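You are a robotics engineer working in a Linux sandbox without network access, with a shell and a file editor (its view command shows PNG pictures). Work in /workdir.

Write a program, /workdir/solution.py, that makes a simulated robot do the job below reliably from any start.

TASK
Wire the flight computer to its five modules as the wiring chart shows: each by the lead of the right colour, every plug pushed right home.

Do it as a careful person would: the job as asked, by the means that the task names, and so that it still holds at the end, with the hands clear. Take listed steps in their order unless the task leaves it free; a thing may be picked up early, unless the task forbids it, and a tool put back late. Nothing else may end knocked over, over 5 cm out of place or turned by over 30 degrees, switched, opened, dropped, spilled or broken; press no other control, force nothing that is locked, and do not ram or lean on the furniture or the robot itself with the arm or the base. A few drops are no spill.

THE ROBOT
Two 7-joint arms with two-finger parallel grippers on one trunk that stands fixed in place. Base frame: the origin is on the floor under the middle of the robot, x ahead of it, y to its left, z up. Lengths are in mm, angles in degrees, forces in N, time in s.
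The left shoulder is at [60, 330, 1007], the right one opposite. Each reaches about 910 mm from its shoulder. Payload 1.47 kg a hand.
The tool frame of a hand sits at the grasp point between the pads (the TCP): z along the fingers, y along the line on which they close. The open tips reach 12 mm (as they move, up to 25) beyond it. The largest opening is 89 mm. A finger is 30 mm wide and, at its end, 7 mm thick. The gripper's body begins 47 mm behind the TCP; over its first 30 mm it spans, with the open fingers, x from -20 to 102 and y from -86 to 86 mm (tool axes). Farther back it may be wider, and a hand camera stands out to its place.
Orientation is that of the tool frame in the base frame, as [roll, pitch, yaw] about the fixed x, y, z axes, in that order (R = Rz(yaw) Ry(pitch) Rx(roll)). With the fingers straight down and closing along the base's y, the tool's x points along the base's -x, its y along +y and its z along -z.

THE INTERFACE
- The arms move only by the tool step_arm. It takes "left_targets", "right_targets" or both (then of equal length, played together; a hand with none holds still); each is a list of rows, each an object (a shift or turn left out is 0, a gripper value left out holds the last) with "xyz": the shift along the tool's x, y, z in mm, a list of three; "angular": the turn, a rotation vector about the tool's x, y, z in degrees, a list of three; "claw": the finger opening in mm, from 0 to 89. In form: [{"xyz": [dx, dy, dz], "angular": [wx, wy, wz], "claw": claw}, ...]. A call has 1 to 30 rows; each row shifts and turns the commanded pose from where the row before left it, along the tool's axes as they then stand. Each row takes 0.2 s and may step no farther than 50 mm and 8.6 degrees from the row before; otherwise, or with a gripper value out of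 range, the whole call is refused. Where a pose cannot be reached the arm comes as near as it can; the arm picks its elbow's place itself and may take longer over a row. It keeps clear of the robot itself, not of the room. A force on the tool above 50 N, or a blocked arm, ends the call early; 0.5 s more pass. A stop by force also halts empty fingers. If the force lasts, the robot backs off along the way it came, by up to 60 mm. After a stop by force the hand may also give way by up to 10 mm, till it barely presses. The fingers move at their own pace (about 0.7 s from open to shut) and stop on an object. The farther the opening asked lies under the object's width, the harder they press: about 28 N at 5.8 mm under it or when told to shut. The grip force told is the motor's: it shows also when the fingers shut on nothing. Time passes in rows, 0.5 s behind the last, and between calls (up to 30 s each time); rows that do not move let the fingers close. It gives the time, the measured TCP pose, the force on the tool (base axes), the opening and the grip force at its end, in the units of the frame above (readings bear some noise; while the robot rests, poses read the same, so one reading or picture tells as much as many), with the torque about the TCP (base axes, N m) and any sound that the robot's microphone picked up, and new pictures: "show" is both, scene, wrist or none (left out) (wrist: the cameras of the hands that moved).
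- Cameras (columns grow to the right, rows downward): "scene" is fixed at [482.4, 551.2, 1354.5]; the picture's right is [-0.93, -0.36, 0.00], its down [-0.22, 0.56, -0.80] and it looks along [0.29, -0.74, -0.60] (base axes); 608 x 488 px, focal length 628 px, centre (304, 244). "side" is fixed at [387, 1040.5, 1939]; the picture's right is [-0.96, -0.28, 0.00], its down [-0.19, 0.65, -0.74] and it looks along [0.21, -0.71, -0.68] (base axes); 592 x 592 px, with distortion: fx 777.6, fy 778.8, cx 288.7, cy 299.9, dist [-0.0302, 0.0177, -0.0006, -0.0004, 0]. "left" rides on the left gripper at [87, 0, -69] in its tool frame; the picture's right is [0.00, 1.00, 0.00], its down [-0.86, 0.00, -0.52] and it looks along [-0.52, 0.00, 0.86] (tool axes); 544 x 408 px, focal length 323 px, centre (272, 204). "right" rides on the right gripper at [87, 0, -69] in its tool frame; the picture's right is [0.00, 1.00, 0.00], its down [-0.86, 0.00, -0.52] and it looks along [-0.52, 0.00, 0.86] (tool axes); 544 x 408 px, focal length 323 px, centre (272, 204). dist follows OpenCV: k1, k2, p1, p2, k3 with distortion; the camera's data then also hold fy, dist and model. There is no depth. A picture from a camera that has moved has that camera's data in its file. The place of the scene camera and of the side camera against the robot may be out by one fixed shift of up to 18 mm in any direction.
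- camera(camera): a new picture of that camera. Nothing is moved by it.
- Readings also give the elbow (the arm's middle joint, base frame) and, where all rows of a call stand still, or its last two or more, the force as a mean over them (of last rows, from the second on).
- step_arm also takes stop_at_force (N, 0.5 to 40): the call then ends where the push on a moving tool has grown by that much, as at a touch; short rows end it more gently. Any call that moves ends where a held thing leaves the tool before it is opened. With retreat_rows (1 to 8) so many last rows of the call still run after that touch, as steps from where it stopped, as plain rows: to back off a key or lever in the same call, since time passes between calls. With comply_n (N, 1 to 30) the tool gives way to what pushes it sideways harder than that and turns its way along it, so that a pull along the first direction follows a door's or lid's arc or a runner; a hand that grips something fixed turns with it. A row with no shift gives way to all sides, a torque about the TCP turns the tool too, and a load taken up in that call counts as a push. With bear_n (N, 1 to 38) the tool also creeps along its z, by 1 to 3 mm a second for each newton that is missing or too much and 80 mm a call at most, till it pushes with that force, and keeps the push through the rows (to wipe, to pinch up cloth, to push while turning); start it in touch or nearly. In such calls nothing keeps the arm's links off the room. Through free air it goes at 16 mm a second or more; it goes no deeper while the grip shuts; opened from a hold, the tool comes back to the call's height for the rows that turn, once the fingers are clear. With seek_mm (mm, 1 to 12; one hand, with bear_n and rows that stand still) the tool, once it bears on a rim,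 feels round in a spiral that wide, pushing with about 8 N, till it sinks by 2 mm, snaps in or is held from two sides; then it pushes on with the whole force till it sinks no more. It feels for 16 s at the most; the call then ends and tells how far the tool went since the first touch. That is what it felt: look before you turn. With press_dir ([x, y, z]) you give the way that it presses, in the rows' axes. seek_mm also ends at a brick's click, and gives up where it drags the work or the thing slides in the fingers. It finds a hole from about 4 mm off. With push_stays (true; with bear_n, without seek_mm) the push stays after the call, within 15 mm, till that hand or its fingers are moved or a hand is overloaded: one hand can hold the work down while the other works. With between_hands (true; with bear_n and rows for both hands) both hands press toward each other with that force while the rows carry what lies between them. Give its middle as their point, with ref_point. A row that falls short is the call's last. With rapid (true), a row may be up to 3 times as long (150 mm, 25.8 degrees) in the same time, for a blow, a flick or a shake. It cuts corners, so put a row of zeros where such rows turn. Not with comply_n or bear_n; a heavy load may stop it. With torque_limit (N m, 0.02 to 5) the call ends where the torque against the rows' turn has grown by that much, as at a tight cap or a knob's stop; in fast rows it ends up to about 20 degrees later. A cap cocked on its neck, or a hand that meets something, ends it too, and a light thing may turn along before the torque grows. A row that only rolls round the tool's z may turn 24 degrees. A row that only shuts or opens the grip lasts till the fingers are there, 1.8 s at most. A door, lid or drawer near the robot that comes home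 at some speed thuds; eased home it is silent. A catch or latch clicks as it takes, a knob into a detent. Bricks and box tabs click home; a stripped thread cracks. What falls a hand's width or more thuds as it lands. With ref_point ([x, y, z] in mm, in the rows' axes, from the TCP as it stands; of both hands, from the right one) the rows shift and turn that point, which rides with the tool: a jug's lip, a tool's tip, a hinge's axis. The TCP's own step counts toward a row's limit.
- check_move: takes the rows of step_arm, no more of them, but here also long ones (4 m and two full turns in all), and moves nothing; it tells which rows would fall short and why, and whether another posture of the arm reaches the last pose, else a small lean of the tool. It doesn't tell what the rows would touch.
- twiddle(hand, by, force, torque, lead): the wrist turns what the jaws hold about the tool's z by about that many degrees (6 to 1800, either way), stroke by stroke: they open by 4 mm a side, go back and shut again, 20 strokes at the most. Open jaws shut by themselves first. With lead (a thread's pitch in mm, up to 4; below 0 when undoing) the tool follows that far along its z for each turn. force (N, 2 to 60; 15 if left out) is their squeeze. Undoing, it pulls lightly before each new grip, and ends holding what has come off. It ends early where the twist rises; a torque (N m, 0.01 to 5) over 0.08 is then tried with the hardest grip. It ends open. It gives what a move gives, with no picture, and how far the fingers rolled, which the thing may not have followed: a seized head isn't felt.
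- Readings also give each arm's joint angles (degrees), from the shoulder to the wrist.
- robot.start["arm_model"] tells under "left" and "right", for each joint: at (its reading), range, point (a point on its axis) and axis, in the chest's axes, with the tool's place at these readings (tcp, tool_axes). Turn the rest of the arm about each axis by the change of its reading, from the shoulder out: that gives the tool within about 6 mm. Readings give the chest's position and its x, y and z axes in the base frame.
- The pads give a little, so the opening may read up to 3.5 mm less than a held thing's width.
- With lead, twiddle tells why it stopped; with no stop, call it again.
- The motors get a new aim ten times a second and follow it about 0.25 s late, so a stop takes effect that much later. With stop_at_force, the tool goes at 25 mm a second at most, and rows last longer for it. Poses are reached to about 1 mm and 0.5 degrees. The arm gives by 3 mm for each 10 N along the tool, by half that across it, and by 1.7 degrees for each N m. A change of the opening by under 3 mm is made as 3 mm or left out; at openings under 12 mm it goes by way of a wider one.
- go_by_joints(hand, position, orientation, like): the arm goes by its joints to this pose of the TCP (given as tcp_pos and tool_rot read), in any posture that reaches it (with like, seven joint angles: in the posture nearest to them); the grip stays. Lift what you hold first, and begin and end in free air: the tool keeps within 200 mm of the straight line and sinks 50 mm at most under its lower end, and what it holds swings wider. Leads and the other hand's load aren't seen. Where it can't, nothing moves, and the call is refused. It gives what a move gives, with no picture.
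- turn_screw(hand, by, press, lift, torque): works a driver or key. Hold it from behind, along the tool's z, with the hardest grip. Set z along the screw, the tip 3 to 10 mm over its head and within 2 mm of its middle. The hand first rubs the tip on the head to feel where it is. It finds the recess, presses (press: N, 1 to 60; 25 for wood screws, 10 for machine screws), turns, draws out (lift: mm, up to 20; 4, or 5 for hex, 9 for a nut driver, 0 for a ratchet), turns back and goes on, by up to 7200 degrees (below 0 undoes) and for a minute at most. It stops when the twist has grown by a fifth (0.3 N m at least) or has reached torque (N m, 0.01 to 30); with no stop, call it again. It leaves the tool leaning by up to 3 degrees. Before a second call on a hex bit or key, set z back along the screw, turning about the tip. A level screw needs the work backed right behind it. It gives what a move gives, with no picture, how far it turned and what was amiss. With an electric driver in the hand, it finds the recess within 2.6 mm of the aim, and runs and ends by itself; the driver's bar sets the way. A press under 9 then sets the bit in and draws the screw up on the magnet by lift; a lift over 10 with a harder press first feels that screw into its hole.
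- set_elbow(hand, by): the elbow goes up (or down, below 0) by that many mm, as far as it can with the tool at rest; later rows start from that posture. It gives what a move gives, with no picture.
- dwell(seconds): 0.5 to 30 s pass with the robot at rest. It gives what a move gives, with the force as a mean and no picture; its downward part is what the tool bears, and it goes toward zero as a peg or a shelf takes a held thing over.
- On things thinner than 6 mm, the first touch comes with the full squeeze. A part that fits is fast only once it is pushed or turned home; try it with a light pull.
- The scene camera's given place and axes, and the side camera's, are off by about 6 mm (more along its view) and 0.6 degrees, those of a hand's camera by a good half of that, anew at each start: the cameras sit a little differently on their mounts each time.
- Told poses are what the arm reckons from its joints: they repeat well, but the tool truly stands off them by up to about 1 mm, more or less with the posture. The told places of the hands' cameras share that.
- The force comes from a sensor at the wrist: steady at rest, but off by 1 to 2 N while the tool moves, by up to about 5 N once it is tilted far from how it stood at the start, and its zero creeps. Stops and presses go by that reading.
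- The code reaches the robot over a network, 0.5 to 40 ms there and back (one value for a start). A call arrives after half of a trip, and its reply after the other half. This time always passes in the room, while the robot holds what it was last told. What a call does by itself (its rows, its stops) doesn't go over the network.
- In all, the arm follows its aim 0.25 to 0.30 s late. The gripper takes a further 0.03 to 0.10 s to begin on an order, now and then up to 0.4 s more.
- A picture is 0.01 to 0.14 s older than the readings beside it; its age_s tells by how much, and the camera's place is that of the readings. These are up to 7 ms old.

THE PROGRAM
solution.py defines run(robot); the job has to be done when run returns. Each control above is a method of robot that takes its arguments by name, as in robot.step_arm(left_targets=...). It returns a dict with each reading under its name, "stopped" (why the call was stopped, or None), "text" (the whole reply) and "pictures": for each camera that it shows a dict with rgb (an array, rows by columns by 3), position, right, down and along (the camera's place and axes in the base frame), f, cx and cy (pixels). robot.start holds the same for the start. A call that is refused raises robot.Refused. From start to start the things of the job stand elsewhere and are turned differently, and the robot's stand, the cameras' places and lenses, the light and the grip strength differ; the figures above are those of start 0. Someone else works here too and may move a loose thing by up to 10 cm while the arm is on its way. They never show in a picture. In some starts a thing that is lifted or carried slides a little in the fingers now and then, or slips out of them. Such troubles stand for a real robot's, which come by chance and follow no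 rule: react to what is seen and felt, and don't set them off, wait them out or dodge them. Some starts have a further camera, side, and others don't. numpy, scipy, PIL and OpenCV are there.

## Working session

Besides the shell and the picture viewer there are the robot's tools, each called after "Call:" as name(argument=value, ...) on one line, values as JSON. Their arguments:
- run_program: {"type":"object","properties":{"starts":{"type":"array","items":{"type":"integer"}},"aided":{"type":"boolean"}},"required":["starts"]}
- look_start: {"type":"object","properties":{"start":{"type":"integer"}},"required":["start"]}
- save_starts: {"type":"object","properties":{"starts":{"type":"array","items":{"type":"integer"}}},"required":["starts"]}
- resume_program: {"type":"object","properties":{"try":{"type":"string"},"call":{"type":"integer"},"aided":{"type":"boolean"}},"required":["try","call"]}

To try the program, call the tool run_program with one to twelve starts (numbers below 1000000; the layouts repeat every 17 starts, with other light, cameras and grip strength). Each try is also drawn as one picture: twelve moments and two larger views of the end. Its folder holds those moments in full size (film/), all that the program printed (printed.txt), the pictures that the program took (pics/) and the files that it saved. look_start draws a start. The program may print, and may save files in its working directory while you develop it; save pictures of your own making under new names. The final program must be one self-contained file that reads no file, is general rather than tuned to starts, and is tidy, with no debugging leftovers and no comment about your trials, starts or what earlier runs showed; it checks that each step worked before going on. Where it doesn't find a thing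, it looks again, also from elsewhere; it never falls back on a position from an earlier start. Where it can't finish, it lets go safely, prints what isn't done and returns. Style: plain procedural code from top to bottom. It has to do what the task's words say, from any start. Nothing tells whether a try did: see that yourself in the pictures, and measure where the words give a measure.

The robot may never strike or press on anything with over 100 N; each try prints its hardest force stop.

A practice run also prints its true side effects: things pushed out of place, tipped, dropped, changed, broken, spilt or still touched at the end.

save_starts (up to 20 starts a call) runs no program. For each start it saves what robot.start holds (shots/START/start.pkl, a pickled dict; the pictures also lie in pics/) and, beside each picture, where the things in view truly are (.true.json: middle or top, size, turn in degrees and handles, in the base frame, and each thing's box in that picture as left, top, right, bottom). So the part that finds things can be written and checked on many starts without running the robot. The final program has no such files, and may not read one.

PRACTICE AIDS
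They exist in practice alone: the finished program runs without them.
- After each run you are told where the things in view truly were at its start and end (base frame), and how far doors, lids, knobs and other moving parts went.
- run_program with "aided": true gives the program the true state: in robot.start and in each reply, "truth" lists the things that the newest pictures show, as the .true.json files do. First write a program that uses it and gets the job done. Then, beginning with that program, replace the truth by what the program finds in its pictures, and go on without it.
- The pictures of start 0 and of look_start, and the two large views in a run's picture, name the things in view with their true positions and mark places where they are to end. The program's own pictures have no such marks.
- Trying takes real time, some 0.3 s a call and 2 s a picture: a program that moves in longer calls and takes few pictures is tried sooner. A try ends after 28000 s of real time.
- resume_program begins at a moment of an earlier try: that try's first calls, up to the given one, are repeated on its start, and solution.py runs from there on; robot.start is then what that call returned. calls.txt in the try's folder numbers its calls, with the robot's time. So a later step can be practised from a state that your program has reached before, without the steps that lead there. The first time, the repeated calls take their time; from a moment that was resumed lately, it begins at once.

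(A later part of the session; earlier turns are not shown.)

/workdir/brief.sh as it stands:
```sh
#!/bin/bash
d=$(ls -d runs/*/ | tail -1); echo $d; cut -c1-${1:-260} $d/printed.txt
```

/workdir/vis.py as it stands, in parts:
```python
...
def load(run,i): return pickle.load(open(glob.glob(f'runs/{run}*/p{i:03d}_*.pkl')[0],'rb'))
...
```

Call:
resume_program(try="runs/008_start0", call=32, aided=true)

```text
start 0: the program ran to its end; ended at 148 s after 61 calls; force stops 0; side effects: lm white lead b is still touched; picture: runs/010_start0/film.png
truly, at the start (base frame, mm): white lead middle [793.0, 135.0, 744.0]; white plug middle [681.0, 156.0, 745.0], turned -87.0 degrees; white plug middle [690.0, 100.0, 745.0], turned -86.0 degrees; yellow lead middle [818.0, 47.0, 744.0]; yellow plug middle [708.0, 41.0, 746.0], turned -71.0 degrees; yellow plug middle [719.0, -15.0, 746.0], turned -72.0 degrees; green lead middle [805.0, -101.0, 743.0]; green plug middle [695.0, -71.0, 746.0], turned -91.0 degrees; green plug middle [694.0, -127.0, 746.0], turned -91.0 degrees; blue lead middle [845.0, -226.0, 743.0]; blue plug middle [742.0, -180.0, 746.0], turned -87.0 degrees; blue plug middle [745.0, -236.0, 746.0], turned -87.0 degrees; red lead middle [841.0, -380.0, 743.0]; red plug middle [758.0, -355.0, 746.0], turned -117.0 degrees; red plug middle [732.0, -405.0, 746.0], turned -117.0 degrees; red tape gun middle [464.0, 349.0, 769.0], turned 2.0 degrees
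truly, at the end (base frame, mm): white lead middle [674.0, -78.0, 797.0]; white plug middle [685.0, 89.0, 745.0], turned 179.0 degrees; white plug middle [582.0, -167.0, 807.0], turned 180.0 degrees; yellow lead middle [730.0, -7.0, 746.0]; yellow plug middle [637.0, -27.0, 747.0], turned 87.0 degrees; yellow plug middle [648.0, -79.0, 747.0], turned 143.0 degrees; green lead middle [805.0, -101.0, 743.0]; green plug middle [695.0, -71.0, 746.0], turned -90.0 degrees; green plug middle [694.0, -127.0, 746.0], turned -91.0 degrees; blue lead middle [845.0, -226.0, 743.0]; blue plug middle [742.0, -180.0, 746.0], turned -87.0 degrees; blue plug middle [745.0, -236.0, 746.0], turned -87.0 degrees; red lead middle [841.0, -380.0, 743.0]; red plug middle [758.0, -355.0, 746.0], turned -117.0 degrees; red plug middle [732.0, -405.0, 746.0], turned -117.0 degrees; red tape gun middle [464.0, 349.0, 769.0], turned 2.0 degrees
0)]
r 89.7 [ 567.9 -166.1  823.4] err [ 0.2 -0.3 -0.6] 0.1 F [1.7, 0.7, -0.8] o 10.0 27.8 q [46, 45, -17, 143, 22, -70, 14] ['heard: pop']
[1.7, 0.7, -0.8]
===== 0 -2.5 0 4
exact 0 [ 0.2  0.4 -0.4]
exact 0 [ 0.1  0.1 -0.3]
r 97.5 [ 569.3 -167.   800.1] err [ -0.3   2.5 -13.7] 2.0 F [1.7, 0.9, -0.1] o 10.0 28.0 q [47, 52, -15, 138, 32, -72, 15] ['the right tool went since the first touch: [-0.9, 0.4, -7.3]', 'heard: snap', 'stopped in row 3 (right hand): it sank and bears again, or is held from two sides; the commanded pose is now the measured one']
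[([583.0, -167.0, 783.0], 0, 180.0)]
r 99.2 [ 569.7 -167.4  823.8] err [ 0.4 -0.4 -0.3] 0.1 F [1.4, 1.0, -0.9] o 10.0 28.2 q [48, 45, -16, 141, 32, -68, 12] ['heard: pop']
[1.4, 1.0, -0.9]
===== 2 2 0 4
exact 3 [0.3 0.5 0.2]
exact 3 [0.6 0.4 0.5]
r 114.7 [ 569.2 -167.7  799.9] err [ -2.4  -2.7 -13.9] 2.4 F [1.4, 1.4, 0.1] o 10.0 28.5 q [46, 52, -14, 138, 31, -73, 16] ['the right tool went since the first touch: [-2.9, -3.1, -9.6]', 'heard: snap', 'stopped in row 3 (right hand): it sank and bears again, or is held from two sides; the commanded pose is now the measured one']
[([583.0, -167.0, 783.0], 1, -179.0)]
r 116.5 [ 569.7 -168.3  823.3] err [ 0.5 -0.6 -0.6] 0.2 F [1.5, 0.9, -0.9] o 10.0 27.6 q [47, 45, -15, 141, 31, -68, 12] ['heard: pop']
[1.5, 0.9, -0.9]
===== -3 0 0 4
exact 3 [-0.  -0.1  0.3]
exact 0 [-0.  -0.5  0. ]
r 131.2 [ 569.6 -166.3  799.4] err [  3.    0.7 -14.4] 3.5 F [1.6, 1.0, -0.3] o 10.0 27.3 q [47, 53, -14, 136, 35, -73, 14] ['the right tool went since the first touch: [3.1, 1.4, -9.9]', 'heard: snap', 'stopped in row 3 (right hand): it sank and bears again, or is held from two sides; the commanded pose is now the measured one']
[([583.0, -167.0, 783.0], 1, 179.0)]
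r 132.9 [ 569.8 -166.   822.3] err [ 0.2  0.3 -1.1] 0.3 F [1.4, 0.7, -1.1] o 10.0 27.6 q [47, 45, -14, 141, 32, -68, 11] ['heard: pop']
[1.4, 0.7, -1.1]
===== 3 -2 0 5
exact 0 [-0.2 -0.2 -0.4]
exact 3 [ 0.4  0.  -0.3]
r 146.5 [ 569.1 -166.4  799.2] err [ -3.5   2.6 -14.6] 3.1 F [1.0, 0.6, 0.2] o 10.0 27.5 q [46, 52, -13, 137, 34, -73, 14] ['the right tool went since the first touch: [-3.7, 2.4, -9.9]', 'heard: snap', 'stopped in row 3 (right hand): it sank and bears again, or is held from two sides; the commanded pose is now the measured one']
[([583.0, -167.0, 783.0], 0, 179.0)]
r 148.3 [ 569.4 -166.7  822.8] err [ 0.3 -0.3 -0.4] 0.4 F [1.3, 0.8, -1.0] o 10.0 28.1 q [46, 44, -14, 141, 32, -68, 11] ['heard: pop']
[1.3, 0.8, -1.0]
```

```bash
cd /workdir; ./brief.sh 400 | sed -E "s/q \[[^]]*\]//; s/r ([0-9.]+) \[[^]]*\]/\1/; s/; the commanded pose.*//" | head -42
```

```text
runs/010_start0/
===== 0 0 0 4
exact 0 [ 0.2 -0.3  0.2]
exact 0 [ 0.2 -0.2  0.1]
40.7 err [ -0.3   0.2 -13.1] 1.6 F [2.0, 1.3, -1.1] o 10.0 27.8  ['the right tool went since the first touch: [-1.1, 0.3, -7.1]', 'heard: snap', 'stopped in row 3 (right hand): it sank and bears again, or is held from two sides
[([583.0, -167.0, 784.0], 1, 180.0)]
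42.5 err [-0.1 -0.5  1.5] 0.2 F [1.4, 0.9, -1.2] o 10.0 28.2  ['heard: pop']
[1.4, 0.9, -1.2]
===== 0 1.5 0 4
exact 3 [-0.2 -0.3  0.5]
exact 0 [ 0.3 -0.2 -0.3]
54.3 err [ -2.6  -1.4 -13.8] 4.6 F [2.5, 0.4, -0.5] o 10.0 28.5  ['the right tool went since the first touch: [-3.0, -0.1, -7.8]', 'heard: snap', 'stopped in row 3 (right hand): it sank and bears again, or is held from two sides
[([582.0, -167.0, 784.0], 4, 180.0)]
56.0 err [ 0.2 -0.3 -0.7] 0.3 F [1.5, 0.8, -1.1] o 10.0 27.9  ['heard: pop']
[1.5, 0.8, -1.1]
===== 1.5 0 0 4
exact 1 [-0.   0.3  0. ]
exact 0 [ 0.1  0.3 -0.4]
63.7 err [ -1.8   0.1 -13.4] 1.6 F [1.4, 0.3, -0.5] o 10.0 27.9  ['the right tool went since the first touch: [-2.1, 0.0, -9.1]', 'heard: snap', 'stopped in row 3 (right hand): it sank and bears again, or is held from two sides
[([583.0, -167.0, 783.0], 0, -180.0)]
65.5 err [-0.4  0.6  0. ] 0.2 F [1.5, 0.9, -1.0] o 10.0 28.0  ['heard: pop']
[1.5, 0.9, -1.0]
===== -1.5 0 0 4
exact 0 [-0.2  0.   0. ]
exact 0 [-0.3  0.2 -0.3]
73.7 err [  1.2   0.5 -13.4] 2.2 F [1.3, 0.6, 0.0] o 10.0 28.2  ['the right tool went since the first touch: [1.4, 0.3, -9.4]', 'heard: snap', 'stopped in row 3 (right hand): it sank and bears again, or is held from two sides
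[([583.0, -167.0, 783.0], 0, 179.0)]
75.5 err [ 0.6  0.  -0.5] 0.4 F [1.4, 0.9, -1.0] o 10.0 27.9  ['heard: pop']
[1.4, 0.9, -1.0]
===== 0 0 5 4
exact 0 [0.3 0.4 0. ]
exact 0 [ 0.2  0.1 -0.1]
87.9 err [ -2.    2.3 -13.8] 6.2 F [1.0, 0.9, -0.1] o 10.0 27.8  ['the right tool went since the first touch: [-2.9, 2.5, -7.6]', 'heard: snap', 'stopped in row 3 (right hand): it sank and bears again, or is held from two sides
[([582.0, -166.0, 784.0], 3, -179.0)]
89.7 err [ 0.2 -0.3 -0.6] 0.1 F [1.7, 0.7, -0.8] o 10.0 27.8  ['heard: pop']
[1.7, 0.7, -0.8]
===== 0 -2.5 0 4
exact 0 [ 0.2  0.4 -0.4]
exact 0 [ 0.1  0.1 -0.3]
97.5 err [ -0.3   2.5 -13.7] 2.0 F [1.7, 0.9, -0.1] o 10.0 28.0  ['the right tool went since the first touch: [-0.9, 0.4, -7.3]', 'heard: snap', 'stopped in row 3 (right hand): it sank and bears again, or is held from two sides
[([583.0, -167.0, 783.0], 0, 180.0)]
99.2 err [ 0.4 -0.4 -0.3] 0.1 F [1.4, 1.0, -0.9] o 10.0 28.2  ['heard: pop']
```

```bash
cd /workdir
python3 -c "
import json,glob
for i in (0,1,7,11):
    T={}
    for f in glob.glob(f'shots/{i}/pics/*.true.json'):
        for t in json.load(open(f))['things']:
            if 'plug' not in t['name'] and 'lead' not in t['name']: T[t['name']]={k:v for k,v in t.items() if k in('centre','size','foot_top_z','top')}
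    print(i,T)
import cv2,numpy as np
cv2.imwrite('v/a.png',np.hstack([cv2.imread(f'shots/{i}/pics/000_side.png') for i in (1,7,11)]))
"
```

```text
0 {'red tape gun': {'centre': [464.0, 349.0, 769.0], 'size': [307.0, 125.0, 58.0], 'foot_top_z': [740.0, 798.0]}}
1 {'brown carton back wall': {'centre': [415.0, 735.0, 751.0]}}
7 {'brown carton back top flap': {'centre': [499.0, 585.0, 751.0]}}
11 {'red tape gun': {'centre': [464.0, 349.0, 769.0], 'size': [307.0, 125.0, 58.0], 'foot_top_z': [740.0, 798.0]}}
```

View /workdir/v/a.png

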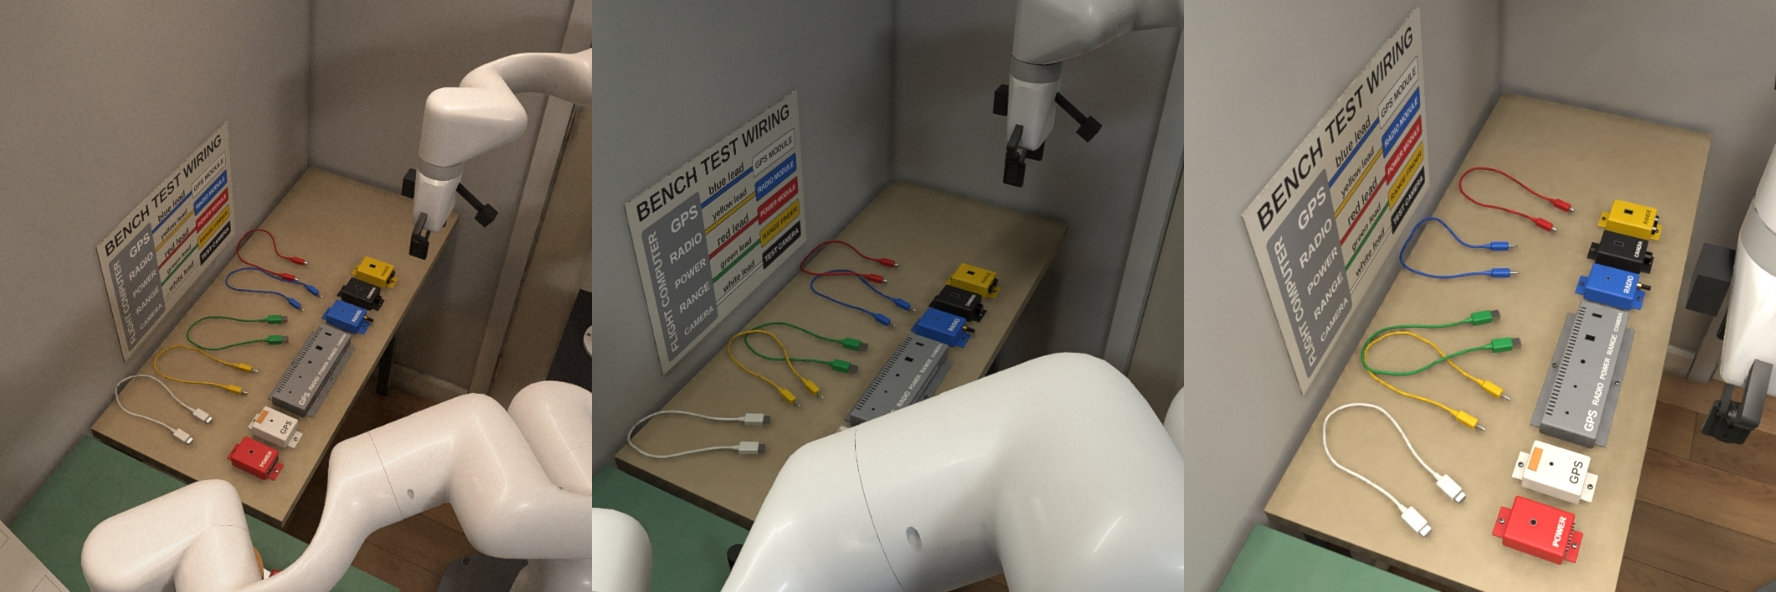

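Call:
save_starts(starts=[17,18,19,20,21,22,23,24,25,26,27,28,29,30,31,32,33,34,35,36])

```text
shots/17: start.pkl, pics/000_scene.true.json, pics/000_right.true.json, pics/000_left.true.json, pics/000_side.true.json
shots/18: start.pkl, pics/000_scene.true.json, pics/000_right.true.json, pics/000_left.true.json, pics/000_side.true.json
shots/19: start.pkl, pics/000_scene.true.json, pics/000_right.true.json, pics/000_left.true.json, pics/000_side.true.json
shots/20: start.pkl, pics/000_scene.true.json, pics/000_right.true.json, pics/000_left.true.json, pics/000_side.true.json
shots/21: start.pkl, pics/000_scene.true.json, pics/000_right.true.json, pics/000_left.true.json, pics/000_side.true.json
shots/22: start.pkl, pics/000_scene.true.json, pics/000_right.true.json, pics/000_left.true.json, pics/000_side.true.json
shots/23: start.pkl, pics/000_scene.true.json, pics/000_right.true.json, pics/000_left.true.json, pics/000_side.true.json
shots/24: start.pkl, pics/000_scene.true.json, pics/000_right.true.json, pics/000_left.true.json, pics/000_side.true.json
shots/25: start.pkl, pics/000_scene.true.json, pics/000_right.true.json, pics/000_left.true.json, pics/000_side.true.json
shots/26: start.pkl, pics/000_scene.true.json, pics/000_right.true.json, pics/000_left.true.json, pics/000_side.true.json
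shots/27: start.pkl, pics/000_scene.true.json, pics/000_right.true.json, pics/000_left.true.json, pics/000_side.true.json
shots/28: start.pkl, pics/000_scene.true.json, pics/000_right.true.json, pics/000_left.true.json, pics/000_side.true.json
shots/29: start.pkl, pics/000_scene.true.json, pics/000_right.true.json, pics/000_left.true.json, pics/000_side.true.json
shots/30: start.pkl, pics/000_scene.true.json, pics/000_right.true.json, pics/000_left.true.json, pics/000_side.true.json
shots/31: start.pkl, pics/000_scene.true.json, pics/000_right.true.json, pics/000_left.true.json, pics/000_side.true.json
shots/32: start.pkl, pics/000_scene.true.json, pics/000_right.true.json, pics/000_left.true.json, pics/000_side.true.json
shots/33: start.pkl, pics/000_scene.true.json, pics/000_right.true.json, pics/000_left.true.json, pics/000_side.true.json
shots/34: start.pkl, pics/000_scene.true.json, pics/000_right.true.json, pics/000_left.true.json, pics/000_side.true.json
shots/35: start.pkl, pics/000_scene.true.json, pics/000_right.true.json, pics/000_left.true.json, pics/000_side.true.json
shots/36: start.pkl, pics/000_scene.true.json, pics/000_right.true.json, pics/000_left.true.json, pics/000_side.true.json
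```

```bash
cd /workdir && ls && cat lib1.py ik1.py h5.py
```

```text
brief.sh
e1.py
e2.py
e3.py
e4.py
e5.py
e6.py
e7.py
h5.py
ik1.py
kin.py
lib0.py
lib1.py
mont.py
pics
runs
sheet.py
shots
solution.py
start0
tr.py
v
vis.py
import numpy as np, cv2, pickle, time
from scipy.spatial.transform import Rotation as Rot
S={};CMD={}
def rot(rpy): return Rot.from_euler('xyz',rpy,degrees=True).as_matrix()
def rpy(R): return Rot.from_matrix(R).as_euler('xyz',degrees=True).tolist()
def turn(axis,deg):
    axis=np.array(axis,float); return Rot.from_rotvec(axis/np.linalg.norm(axis)*np.radians(deg)).as_matrix()
X,Y,Z=np.eye(3)
DOWN=np.diag([-1.,1,-1]); FWD=np.diag([1.,-1,-1])
def note(r):
    S.update({k:v for k,v in r.items() if k!='pictures'}); return r
def pose(h): return np.array(S[h+'_tcp_pos'],float),rot(S[h+'_tool_rot'])
def sync(h): CMD[h]=pose(h)
def rows_to(p0,R0,p1,R1,mm=40,deg=8):
    rv=Rot.from_matrix(R0.T@R1).as_rotvec()
    n=int(max(1,np.ceil(np.linalg.norm(p1-p0)/mm),np.ceil(np.degrees(np.linalg.norm(rv))/deg)))
    out=[];R=R0
    for i in range(n):
        out.append({'xyz':(R.T@(p1-p0)/n).tolist(),'angular':np.degrees(rv/n).tolist()})
        R=R@Rot.from_rotvec(rv/n).as_matrix()
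    return out
def info(r): return [l for l in r['text'].split('\n') if not l.startswith(('left_','right_','chest','time','right joints','left joints'))]
def show(h,r,p=None,R=None):
    p1,R1=pose(h)
    e='' if p is None else f"err {np.round(p1-p,1)} {np.degrees(Rot.from_matrix(R1.T@R).magnitude()):.1f}"
    print(h[0],S['time'],p1,e,'F',S[h+'_contact_force'],'o',S[h+'_opening'],S[h+'_finger_force'],'q',np.round(S[h+'_joint angles']).astype(int).tolist(),info(r))
def move(robot,h,p,R=None,claw=None,mm=40,deg=8,**kw):
    p0,R0=CMD[h]; p=np.array(p,float)
    if R is None: R=R0
    rows=rows_to(p0,R0,p,R,mm,deg)
    if claw is not None: rows[0]['claw']=claw
    CMD[h]=(p,R)
    for i in range(0,len(rows),30):
        r=note(robot.step_arm(**{h+'_targets':rows[i:i+30]},**kw))
        if r['stopped']: sync(h); break
    show(h,r,p,R)
    return r
def claw(robot,h,c):
    r=note(robot.step_arm(**{h+'_targets':[{'claw':c}]})); show(h,r); return r
def joints(robot,h,p,R,like):
    r=note(robot.go_by_joints(hand=h,position=list(map(float,p)),orientation=rpy(R),like=like)); CMD[h]=(np.array(p,float),R); show(h,r,p,R)
N=[0]
def snap(robot,c,tag=''):
    r=note(robot.camera(camera=c)); pic=r['pictures'][c]
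    pic['S']={k:v for k,v in S.items() if k not in('text','arm_model')}
    pickle.dump(pic,open(f'p{N[0]:03d}_{c}{tag}.pkl','wb')); N[0]+=1
    return pic
def begin(robot):
    note(robot.start); sync('left'); sync('right')
def plugs(col): return [t for t in S['truth'] if t['name']==col+' plug'] if isinstance(S['truth'],list) else S['truth']
ARM={}
def load_arms(model,chest):
    for h in ('left','right'):
        m=model[h]
        ax=np.array(m['axis'],float); ax/=np.linalg.norm(ax,axis=1)[:,None]
        u,_,vt=np.linalg.svd(np.array(m['tool_axes'],float).T)
        ARM[h]=dict(at=np.array(m['at'],float),axis=ax,point=np.array(m['point'],float)+chest,tcp=np.array(m['tcp'],float)+chest,R=u@vt,lim=np.array(m['range'],float))
def fk(h,q):
    m=ARM[h]; q=np.atleast_2d(q); n=len(q)
    R=np.tile(np.eye(3),(n,1,1)); t=np.zeros((n,3)); P=np.empty((n,7,3)); A=np.empty((n,7,3))
    for j in range(7):
        p,a=m['point'][j],m['axis'][j]
        P[:,j]=R@p+t; A[:,j]=R@a
        K=np.cross(np.eye(3),a); w=np.radians(q[:,j]-m['at'][j])[:,None,None]
        R=R@(np.eye(3)+np.sin(w)*K+(1-np.cos(w))*(K@K))
        t=P[:,j]-R@p
    return R@m['tcp']+t,R@m['R'],P,A
def ik(h,p,R,q,rest=None,steps=40):
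    lim=ARM[h]['lim']; q=np.array(np.atleast_2d(q),float); rest=q.copy() if rest is None else rest
    for it in range(steps):
        t,Rq,P,A=fk(h,q)
        e=np.hstack([(p-t)/250,Rot.from_matrix(R@Rq.transpose(0,2,1)).as_rotvec()])
        J=np.concatenate([np.cross(A,t[:,None]-P)/250,A],2).transpose(0,2,1)
        Ji=J.transpose(0,2,1)@np.linalg.inv(J@J.transpose(0,2,1)+(.01 if it<steps-8 else 1e-4)*np.eye(6))
        d=(Ji@e[...,None])[...,0]
        if it<steps-8:
            pull=np.radians(.2*(rest-q)+np.maximum(lim[:,0]+35-q,0)-np.maximum(q-lim[:,1]+35,0))
            d+=pull-(Ji@(J@pull[...,None]))[...,0]
        d/=np.maximum(1,np.abs(d).max(1)/.5)[:,None]
        q=np.clip(q+np.degrees(d),lim[:,0]+2,lim[:,1]-2)
    return q,np.linalg.norm(e,axis=1)<.004
def seeds():
    return np.array([[0,25,0,100,a,b,c] for a,b in ((0,60),(0,-60),(-100,70),(100,70)) for c in (-120,0,120)],float)
def postures(h,p,R):
    q,ok=ik(h,np.array(p,float),R,seeds()); q=q[ok]; lim=ARM[h]['lim']
    mar=np.minimum(q-lim[:,0],lim[:,1]-q).min(1)
    c=np.maximum(40-mar,0)+np.abs(q[:,2])*.2+np.maximum(30-np.abs(q[:,5]),0)
    o=np.argsort(c); return q[o],c[o]
def goj(robot,h,p,R,near=False):
    q0=np.array(S[h+'_joint angles'])
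    qs,c=postures(h,p,R)
    if near: qs=qs[np.argsort(c+.3*np.abs(qs-q0).sum(1))]
    print('   want',np.round(qs[0]).astype(int).tolist())
    joints(robot,h,p,R,qs[0].tolist())
def grip(F,P,s,th,dep,side=1):
    # P columns: approach w, closing, tail t ; finger centre at s behind front face; th lean toward tail
    w,c,t=P.T; z=w*np.cos(np.radians(th))-t*np.sin(np.radians(th)); x=side*(t*np.cos(np.radians(th))+w*np.sin(np.radians(th)))
    return F+s*t-z*dep,np.column_stack([x,np.cross(z,x),z])
def fr(w,t): w=np.array(w,float);t=np.array(t,float); return np.column_stack([w,np.cross(t,w),t])
```

```bash
cd /workdir && cat vis.py sheet.py brief.sh tr.py && cat e7.py && ls runs shots | head -80
```

```text
import pickle,glob,cv2,numpy as np
def load(run,i): return pickle.load(open(glob.glob(f'runs/{run}*/p{i:03d}_*.pkl')[0],'rb'))
def proj(pic,P):
    d=np.asarray(P,float)-pic['position']; z=d@pic['along']
    return np.stack([pic['cx']+pic['f']*(d@pic['right'])/z,pic['cy']+pic['f']*(d@pic['down'])/z],-1)
def ray(pic,u,v):
    d=pic['along']+(u-pic['cx'])/pic['f']*pic['right']+(v-pic['cy'])/pic['f']*pic['down']; return d/np.linalg.norm(d)
def onz(pic,u,v,z):
    d=ray(pic,u,v); return pic['position']+d*(z-pic['position'][2])/d[2]
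def tri(obs):
    A=np.zeros((3,3));b=np.zeros(3)
    for pic,u,v in obs:
        d=ray(pic,u,v);M=np.eye(3)-np.outer(d,d);A+=M;b+=M@pic['position']
    return np.linalg.solve(A,b)
def crop(pic,u,v,w,h,s):
    im=pic['rgb'][:,:,::-1]; M=np.array([[s,0,-s*(u-w/2)],[0,s,-s*(v-h/2)]],float)
    return cv2.warpAffine(im,M,(int(w*s),int(h*s)),flags=cv2.INTER_CUBIC)
import sys,pickle,glob,cv2,numpy as np
def sheet(files,out,cols=3,sc=1):
    ims=[]
    for f in files:
        im=pickle.load(open(f,'rb'))['rgb'][:,:,::-1].copy() if f.endswith('pkl') else cv2.imread(f)
        im=cv2.resize(im,(int(544*sc),int(408*sc)),interpolation=cv2.INTER_CUBIC); cv2.putText(im,f.split('/')[-1][:-4],(3,14),0,.5,(0,255,255),1); ims.append(im)
    while len(ims)%cols: ims.append(ims[0]*0)
    cv2.imwrite(out,np.vstack([np.hstack(ims[i:i+cols]) for i in range(0,len(ims),cols)]))
if __name__=='__main__':
    d=sys.argv[1]; fs=sorted(glob.glob(d+'/p[0-9]*.pkl'))
    idx=eval(sys.argv[2]) if len(sys.argv)>2 else range(len(fs))
    sheet([fs[i] for i in idx],'v/a.png',int(sys.argv[3]) if len(sys.argv)>3 else 3,float(sys.argv[4]) if len(sys.argv)>4 else 1)
#!/bin/bash
d=$(ls -d runs/*/ | tail -1); echo $d; cut -c1-${1:-260} $d/printed.txt
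import json,glob
for i in range(17):
    T={}
    for f in glob.glob(f'shots/{i}/pics/*.true.json'):
        for t in json.load(open(f))['things']:
            T[(t['name'],tuple(t.get('centre',t.get('top',[]))))]=t
    print(i,' '.join(f"{k[0][:2]}({k[1][0]:.0f},{k[1][1]:.0f},{k[1][2]:.0f}|{t['yaw']:.0f},{t['tilt']})" for k,t in sorted(T.items(),key=lambda a:-a[0][1][1]) if 'plug' in k[0]), set(k[0] for k in T if 'plug' not in k[0] and 'lead' not in k[0]))
def exact(robot,h,p,R):
    for i in range(4):
        p0,R0=CMD[h]
        note(robot.step_arm(**{h+'_targets':rows_to(p0,R0,p,R)+[{}]})); CMD[h]=(p,R)
        p1,R1=pose(h)
        if np.linalg.norm(p1-p)<.6 and Rot.from_matrix(R1.T@R).magnitude()<.008: break
        sync(h)
    print('exact',i,np.round(p1-p,1))
def run(robot):
    begin(robot)
    for dx,dy,yaw,seek in [(0,0,0,4),(0,1.5,0,4),(1.5,0,0,4),(-1.5,0,0,4),(0,0,5,4),(0,-2.5,0,4),(2,2,0,4),(-3,0,0,4),(3,-2,0,5)]:
        print('=====',dx,dy,yaw,seek)
        F=np.array([582.8+dx,-167+dy,769+12.]); p,R=grip(F,fr(turn(Z,yaw)@X,Z),28,20,14)
        exact(robot,'right',p+Z*6,R); exact(robot,'right',p,R)
        kw=dict(seek_mm=seek) if seek else {}
        r=note(robot.step_arm(right_targets=[{}]*3,bear_n=20,press_dir=(R.T@-Z).tolist(),**kw)); sync('right'); show('right',r,p,R)
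        print([ (t['centre'],t['tilt'],t['yaw']) for t in snap(robot,'scene') and plugs('white') if t['centre'][0]<620])
        pp=pose('right')[0]
        r=move(robot,'right',pp+Z*24,R,mm=4); print(S['right_contact_force'])
runs:
002_start0
003_start0
004_start0
005_start0
006_start0
007_start0
008_start0
009_start0
010_start0

shots:
0
1
10
11
12
13
14
15
16
17
18
19
2
20
21
22
23
24
25
26
27
28
29
3
30
31
32
33
34
35
36
4
5
6
7
8
9
```

View /workdir/start0/pics/000_scene.png

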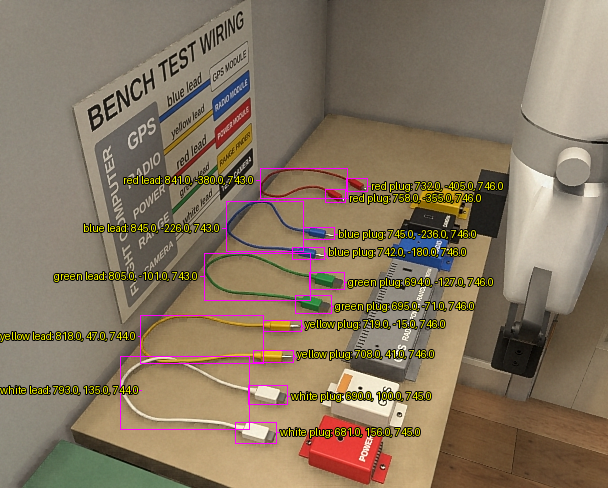

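```bash
cd /workdir && python3 tr.py; ls runs/002_start0 runs/003_start0 runs/004_start0 runs/007_start0; python3 -c "
import pickle
s=pickle.load(open('shots/0/start.pkl','rb')); print(s.keys()); print(s['text'][:1500]); print({k:(v if k!='rgb' else v.shape) for k,v in s['pictures']['left'].items()})"
```

```text
0 wh(681,156,745|-87,90) wh(690,100,745|-86,90) ye(708,41,746|-71,89) ye(719,-15,746|-72,90) gr(695,-71,746|-91,90) gr(694,-127,746|-91,90) bl(742,-180,746|-87,90) bl(745,-236,746|-87,90) re(758,-355,746|-117,90) re(732,-405,746|-117,90) {'red tape gun'}
1 wh(722,262,745|-97,90) wh(715,207,745|-97,90) ye(687,126,746|-82,90) ye(695,70,746|-82,90) gr(679,-22,746|-60,90) gr(707,-70,746|-60,90) bl(689,-129,746|-107,90) bl(673,-182,746|-107,90) re(740,-195,746|-84,90) re(746,-250,746|-85,90) {'brown carton back wall'}
2 wh(714,250,745|-113,90) wh(692,198,745|-113,90) ye(692,156,746|-90,88) ye(702,101,746|-87,90) gr(680,6,746|-77,90) gr(693,-48,746|-77,90) bl(730,-119,746|-99,90) bl(722,-175,746|-99,90) re(724,-263,746|-111,90) re(703,-315,746|-111,90) {'red tape gun'}
3 wh(660,191,745|-81,90) wh(668,136,745|-81,90) ye(706,31,746|-107,90) ye(690,-23,746|-107,90) gr(740,-70,746|-112,90) gr(719,-122,746|-112,90) bl(757,-185,746|-55,90) bl(790,-231,746|-55,90) re(669,-346,746|-76,90) re(683,-401,746|-76,90) {'red tape gun'}
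4 wh(693,134,745|-71,90) wh(711,81,745|-71,90) ye(685,-2,746|-98,90) ye(677,-58,746|-97,90) gr(714,-96,746|-96,90) gr(708,-151,746|-96,90) bl(670,-201,746|-89,90) bl(670,-257,746|-89,90) re(742,-316,746|-121,90) re(713,-364,746|-121,90) {'red tape gun'}
5 wh(715,120,745|-104,90) wh(702,66,746|-106,88) ye(695,24,746|-81,90) ye(706,-31,746|-79,90) gr(702,-79,746|-106,90) gr(688,-133,746|-103,90) bl(709,-233,746|-65,90) bl(733,-280,746|-64,90) re(718,-369,746|-119,90) re(691,-418,746|-119,90) {'red tape gun'}
6 wh(723,154,745|-103,90) wh(714,97,745|-102,88) ye(674,21,746|-55,90) ye(708,-24,746|-55,90) gr(722,-72,746|-84,90) gr(728,-128,746|-84,90) bl(751,-203,746|-81,90) bl(760,-259,746|-81,90) re(728,-297,746|-109,90) re(710,-350,746|-109,90) {'red tape gun'}
7 wh(718,77,745|-64,90) wh(743,26,745|-64,90) ye(720,-36,746|-110,90) ye(698,-69,746|-113,89) gr(681,-135,746|-83,90) gr(692,-190,746|-83,90) bl(676,-271,746|-103,90) bl(663,-325,746|-103,90) re(744,-373,746|-86,90) re(747,-429,746|-87,90) {'brown carton back top flap'}
8 wh(677,145,745|-63,90) wh(703,95,745|-63,90) ye(687,4,746|-58,90) ye(717,-43,746|-59,90) gr(734,-106,746|-115,90) gr(709,-156,747|-116,88) bl(697,-200,746|-84,90) bl(749,-271,746|-73,90) re(787,-320,746|-75,90) re(801,-374,746|-75,90) {'red tape gun'}
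9 wh(694,188,745|-93,90) wh(691,132,745|-93,90) ye(717,56,746|-70,89) ye(728,0,746|-72,90) gr(731,-85,746|-105,90) gr(717,-139,746|-105,90) bl(693,-221,746|-104,90) bl(679,-275,746|-104,90) re(768,-349,746|-112,90) re(747,-401,746|-112,90) {'red tape gun'}
10 wh(713,147,745|-70,90) wh(733,94,745|-70,90) ye(666,20,746|-74,90) ye(682,-34,746|-74,90) gr(733,-99,746|-113,90) gr(720,-158,746|-113,90) bl(719,-218,746|-95,90) re(787,-253,746|-88,90) bl(710,-280,746|-91,90) re(789,-309,746|-88,90) {'red tape gun'}
11 wh(714,178,745|-114,90) wh(691,127,745|-114,90) ye(699,35,746|-103,90) ye(683,-19,746|-105,90) gr(694,-92,747|-60,88) gr(736,-128,746|-56,90) bl(736,-219,746|-70,90) bl(755,-272,746|-70,90) re(705,-341,746|-106,90) re(690,-395,746|-106,90) {'red tape gun'}
12 wh(683,110,745|-79,90) wh(694,55,745|-79,90) ye(668,-46,746|-91,90) ye(667,-102,746|-91,90) gr(688,-149,746|-92,90) gr(686,-205,746|-92,90) bl(694,-245,746|-113,90) bl(672,-297,746|-113,90) re(737,-377,746|-113,90) re(716,-429,746|-113,90) {'red tape gun'}
13 wh(699,141,745|-81,90) wh(747,94,746|-87,87) ye(702,42,746|-73,90) ye(716,-9,746|-69,90) gr(729,-123,746|-126,90) gr(696,-169,746|-125,90) bl(785,-193,746|-116,90) bl(759,-244,746|-117,90) re(679,-378,746|-101,90) re(669,-433,746|-101,90) {'red tape gun'}
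14 wh(705,104,745|-69,90) wh(725,51,745|-69,90) ye(721,-16,746|-115,90) ye(697,-66,746|-115,90) gr(720,-154,746|-120,90) gr(692,-202,746|-120,90) bl(776,-228,746|-87,90) bl(779,-284,746|-88,90) re(693,-386,746|-72,90) re(711,-439,746|-72,90) {'red tape gun'}
15 wh(690,164,745|-117,90) wh(665,114,745|-116,90) ye(694,49,746|-84,88) ye(698,-7,746|-85,90) gr(698,-61,746|-119,90) gr(673,-111,746|-120,90) bl(718,-189,746|-93,88) bl(719,-243,746|-92,90) re(668,-368,746|-84,90) re(674,-424,746|-84,90) {'red tape gun'}
16 wh(681,61,745|-89,90) wh(682,5,745|-89,90) ye(694,-45,746|-82,90) ye(701,-100,746|-82,90) gr(687,-169,746|-103,90) gr(675,-224,746|-103,90) bl(733,-274,746|-69,90) bl(753,-327,746|-69,90) re(722,-394,746|-69,90) re(742,-447,746|-69,90) {'red tape gun'}
runs/002_start0:
calls.txt
film
film.png
p000_right.pkl
p001_right.pkl
p002_right.pkl
p003_right.pkl
p004_right.pkl
p005_right.pkl
p006_right.pkl
p007_right.pkl
p008_right.pkl
p009_right.pkl
p010_right.pkl
p011_scene.pkl
p012_right.pkl
p013_right.pkl
p014_right.pkl
p015_right.pkl
pics
printed.txt
solution.py

runs/003_start0:
calls.txt
film
film.png
p000_right.pkl
p001_right.pkl
p002_right.pkl
p003_right.pkl
p004_scene.pkl
p005_right.pkl
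p006_scene.pkl
p007_right.pkl
p008_scene.pkl
p009_side.pkl
pics
printed.txt
solution.py

runs/004_start0:
calls.txt
film
film.png
p000_right.pkl
p001_right.pkl
p002_right.pkl
p003_right.pkl
p004_right.pkl
p005_scene.pkl
p006_left.pkl
p007_left.pkl
p008_left.pkl
pics
printed.txt
solution.py

runs/007_start0:
calls.txt
film
film.png
p000_left.pkl
p001_left.pkl
p002_left.pkl
p003_scene.pkl
p004_right.pkl
p005_right.pkl
p006_left.pkl
p007_scene.pkl
p008_right.pkl
p009_left.pkl
pics
printed.txt
solution.py
dict_keys(['stopped', 'text', 'time', 'left_tcp_pos', 'left_tool_rot', 'left_contact_force', 'left_wrist_torque', 'left_opening', 'left_finger_force', 'left_joint angles', 'left_elbow', 'right_tcp_pos', 'right_tool_rot', 'right_contact_force', 'right_wrist_torque', 'right_opening', 'right_finger_force', 'right_joint angles', 'right_elbow', 'chest position', 'chest axes', 'pictures', 'arm_model'])
time: 0.0
left_tcp_pos: [440.0, 143.9, 997.8]
left_tool_rot: [179.9, -0.1, 180.0]
left_contact_force: [0.0, 0.0, 0.0]
left_wrist_torque: [0.0, 0.0, 0.0]
left_opening: 88.8
left_finger_force: 0.1
left_joint angles: [39.8, -10.2, -12.8, 122.4, -2.4, 67.6, -151.8]
left_elbow: [66.0, 340.3, 1303.9]
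right_tcp_pos: [374.4, -271.9, 1093.6]
right_tool_rot: [-179.9, 0.0, -180.0]
right_contact_force: [0.0, 0.0, 0.0]
right_wrist_torque: [0.0, 0.0, 0.0]
right_opening: 88.8
right_finger_force: 0.0
right_joint angles: [73.4, -45.7, -39.4, 122.5, -27.2, 95.2, -139.2]
right_elbow: [40.0, -513.0, 1241.2]
chest position: [-0.2, -0.0, 1007.0]
chest axes: [[1.0, 0.0, 0.0], [0.0, 1.0, 0.0], [0.0, 0.0, 1.0]]
{'position': array([ 352.2,  145. , 1066.1]), 'right': array([-1.6e-03,  1.0e+00, -2.0e-04]), 'down': array([0.8566, 0.0015, 0.5159]), 'along': array([ 5.159e-01,  6.000e-04, -8.567e-01]), 'f': 323.0, 'cx': 272.0, 'cy': 204.0, 'age_s': 0.014, 'rgb': (408, 544, 3)}
```

```bash
cd /workdir && python3 sheet.py runs/002_start0 "range(0,9)" 3 1; ls v
```

```text
a.png
m0.png
m1.png
m2.png
```

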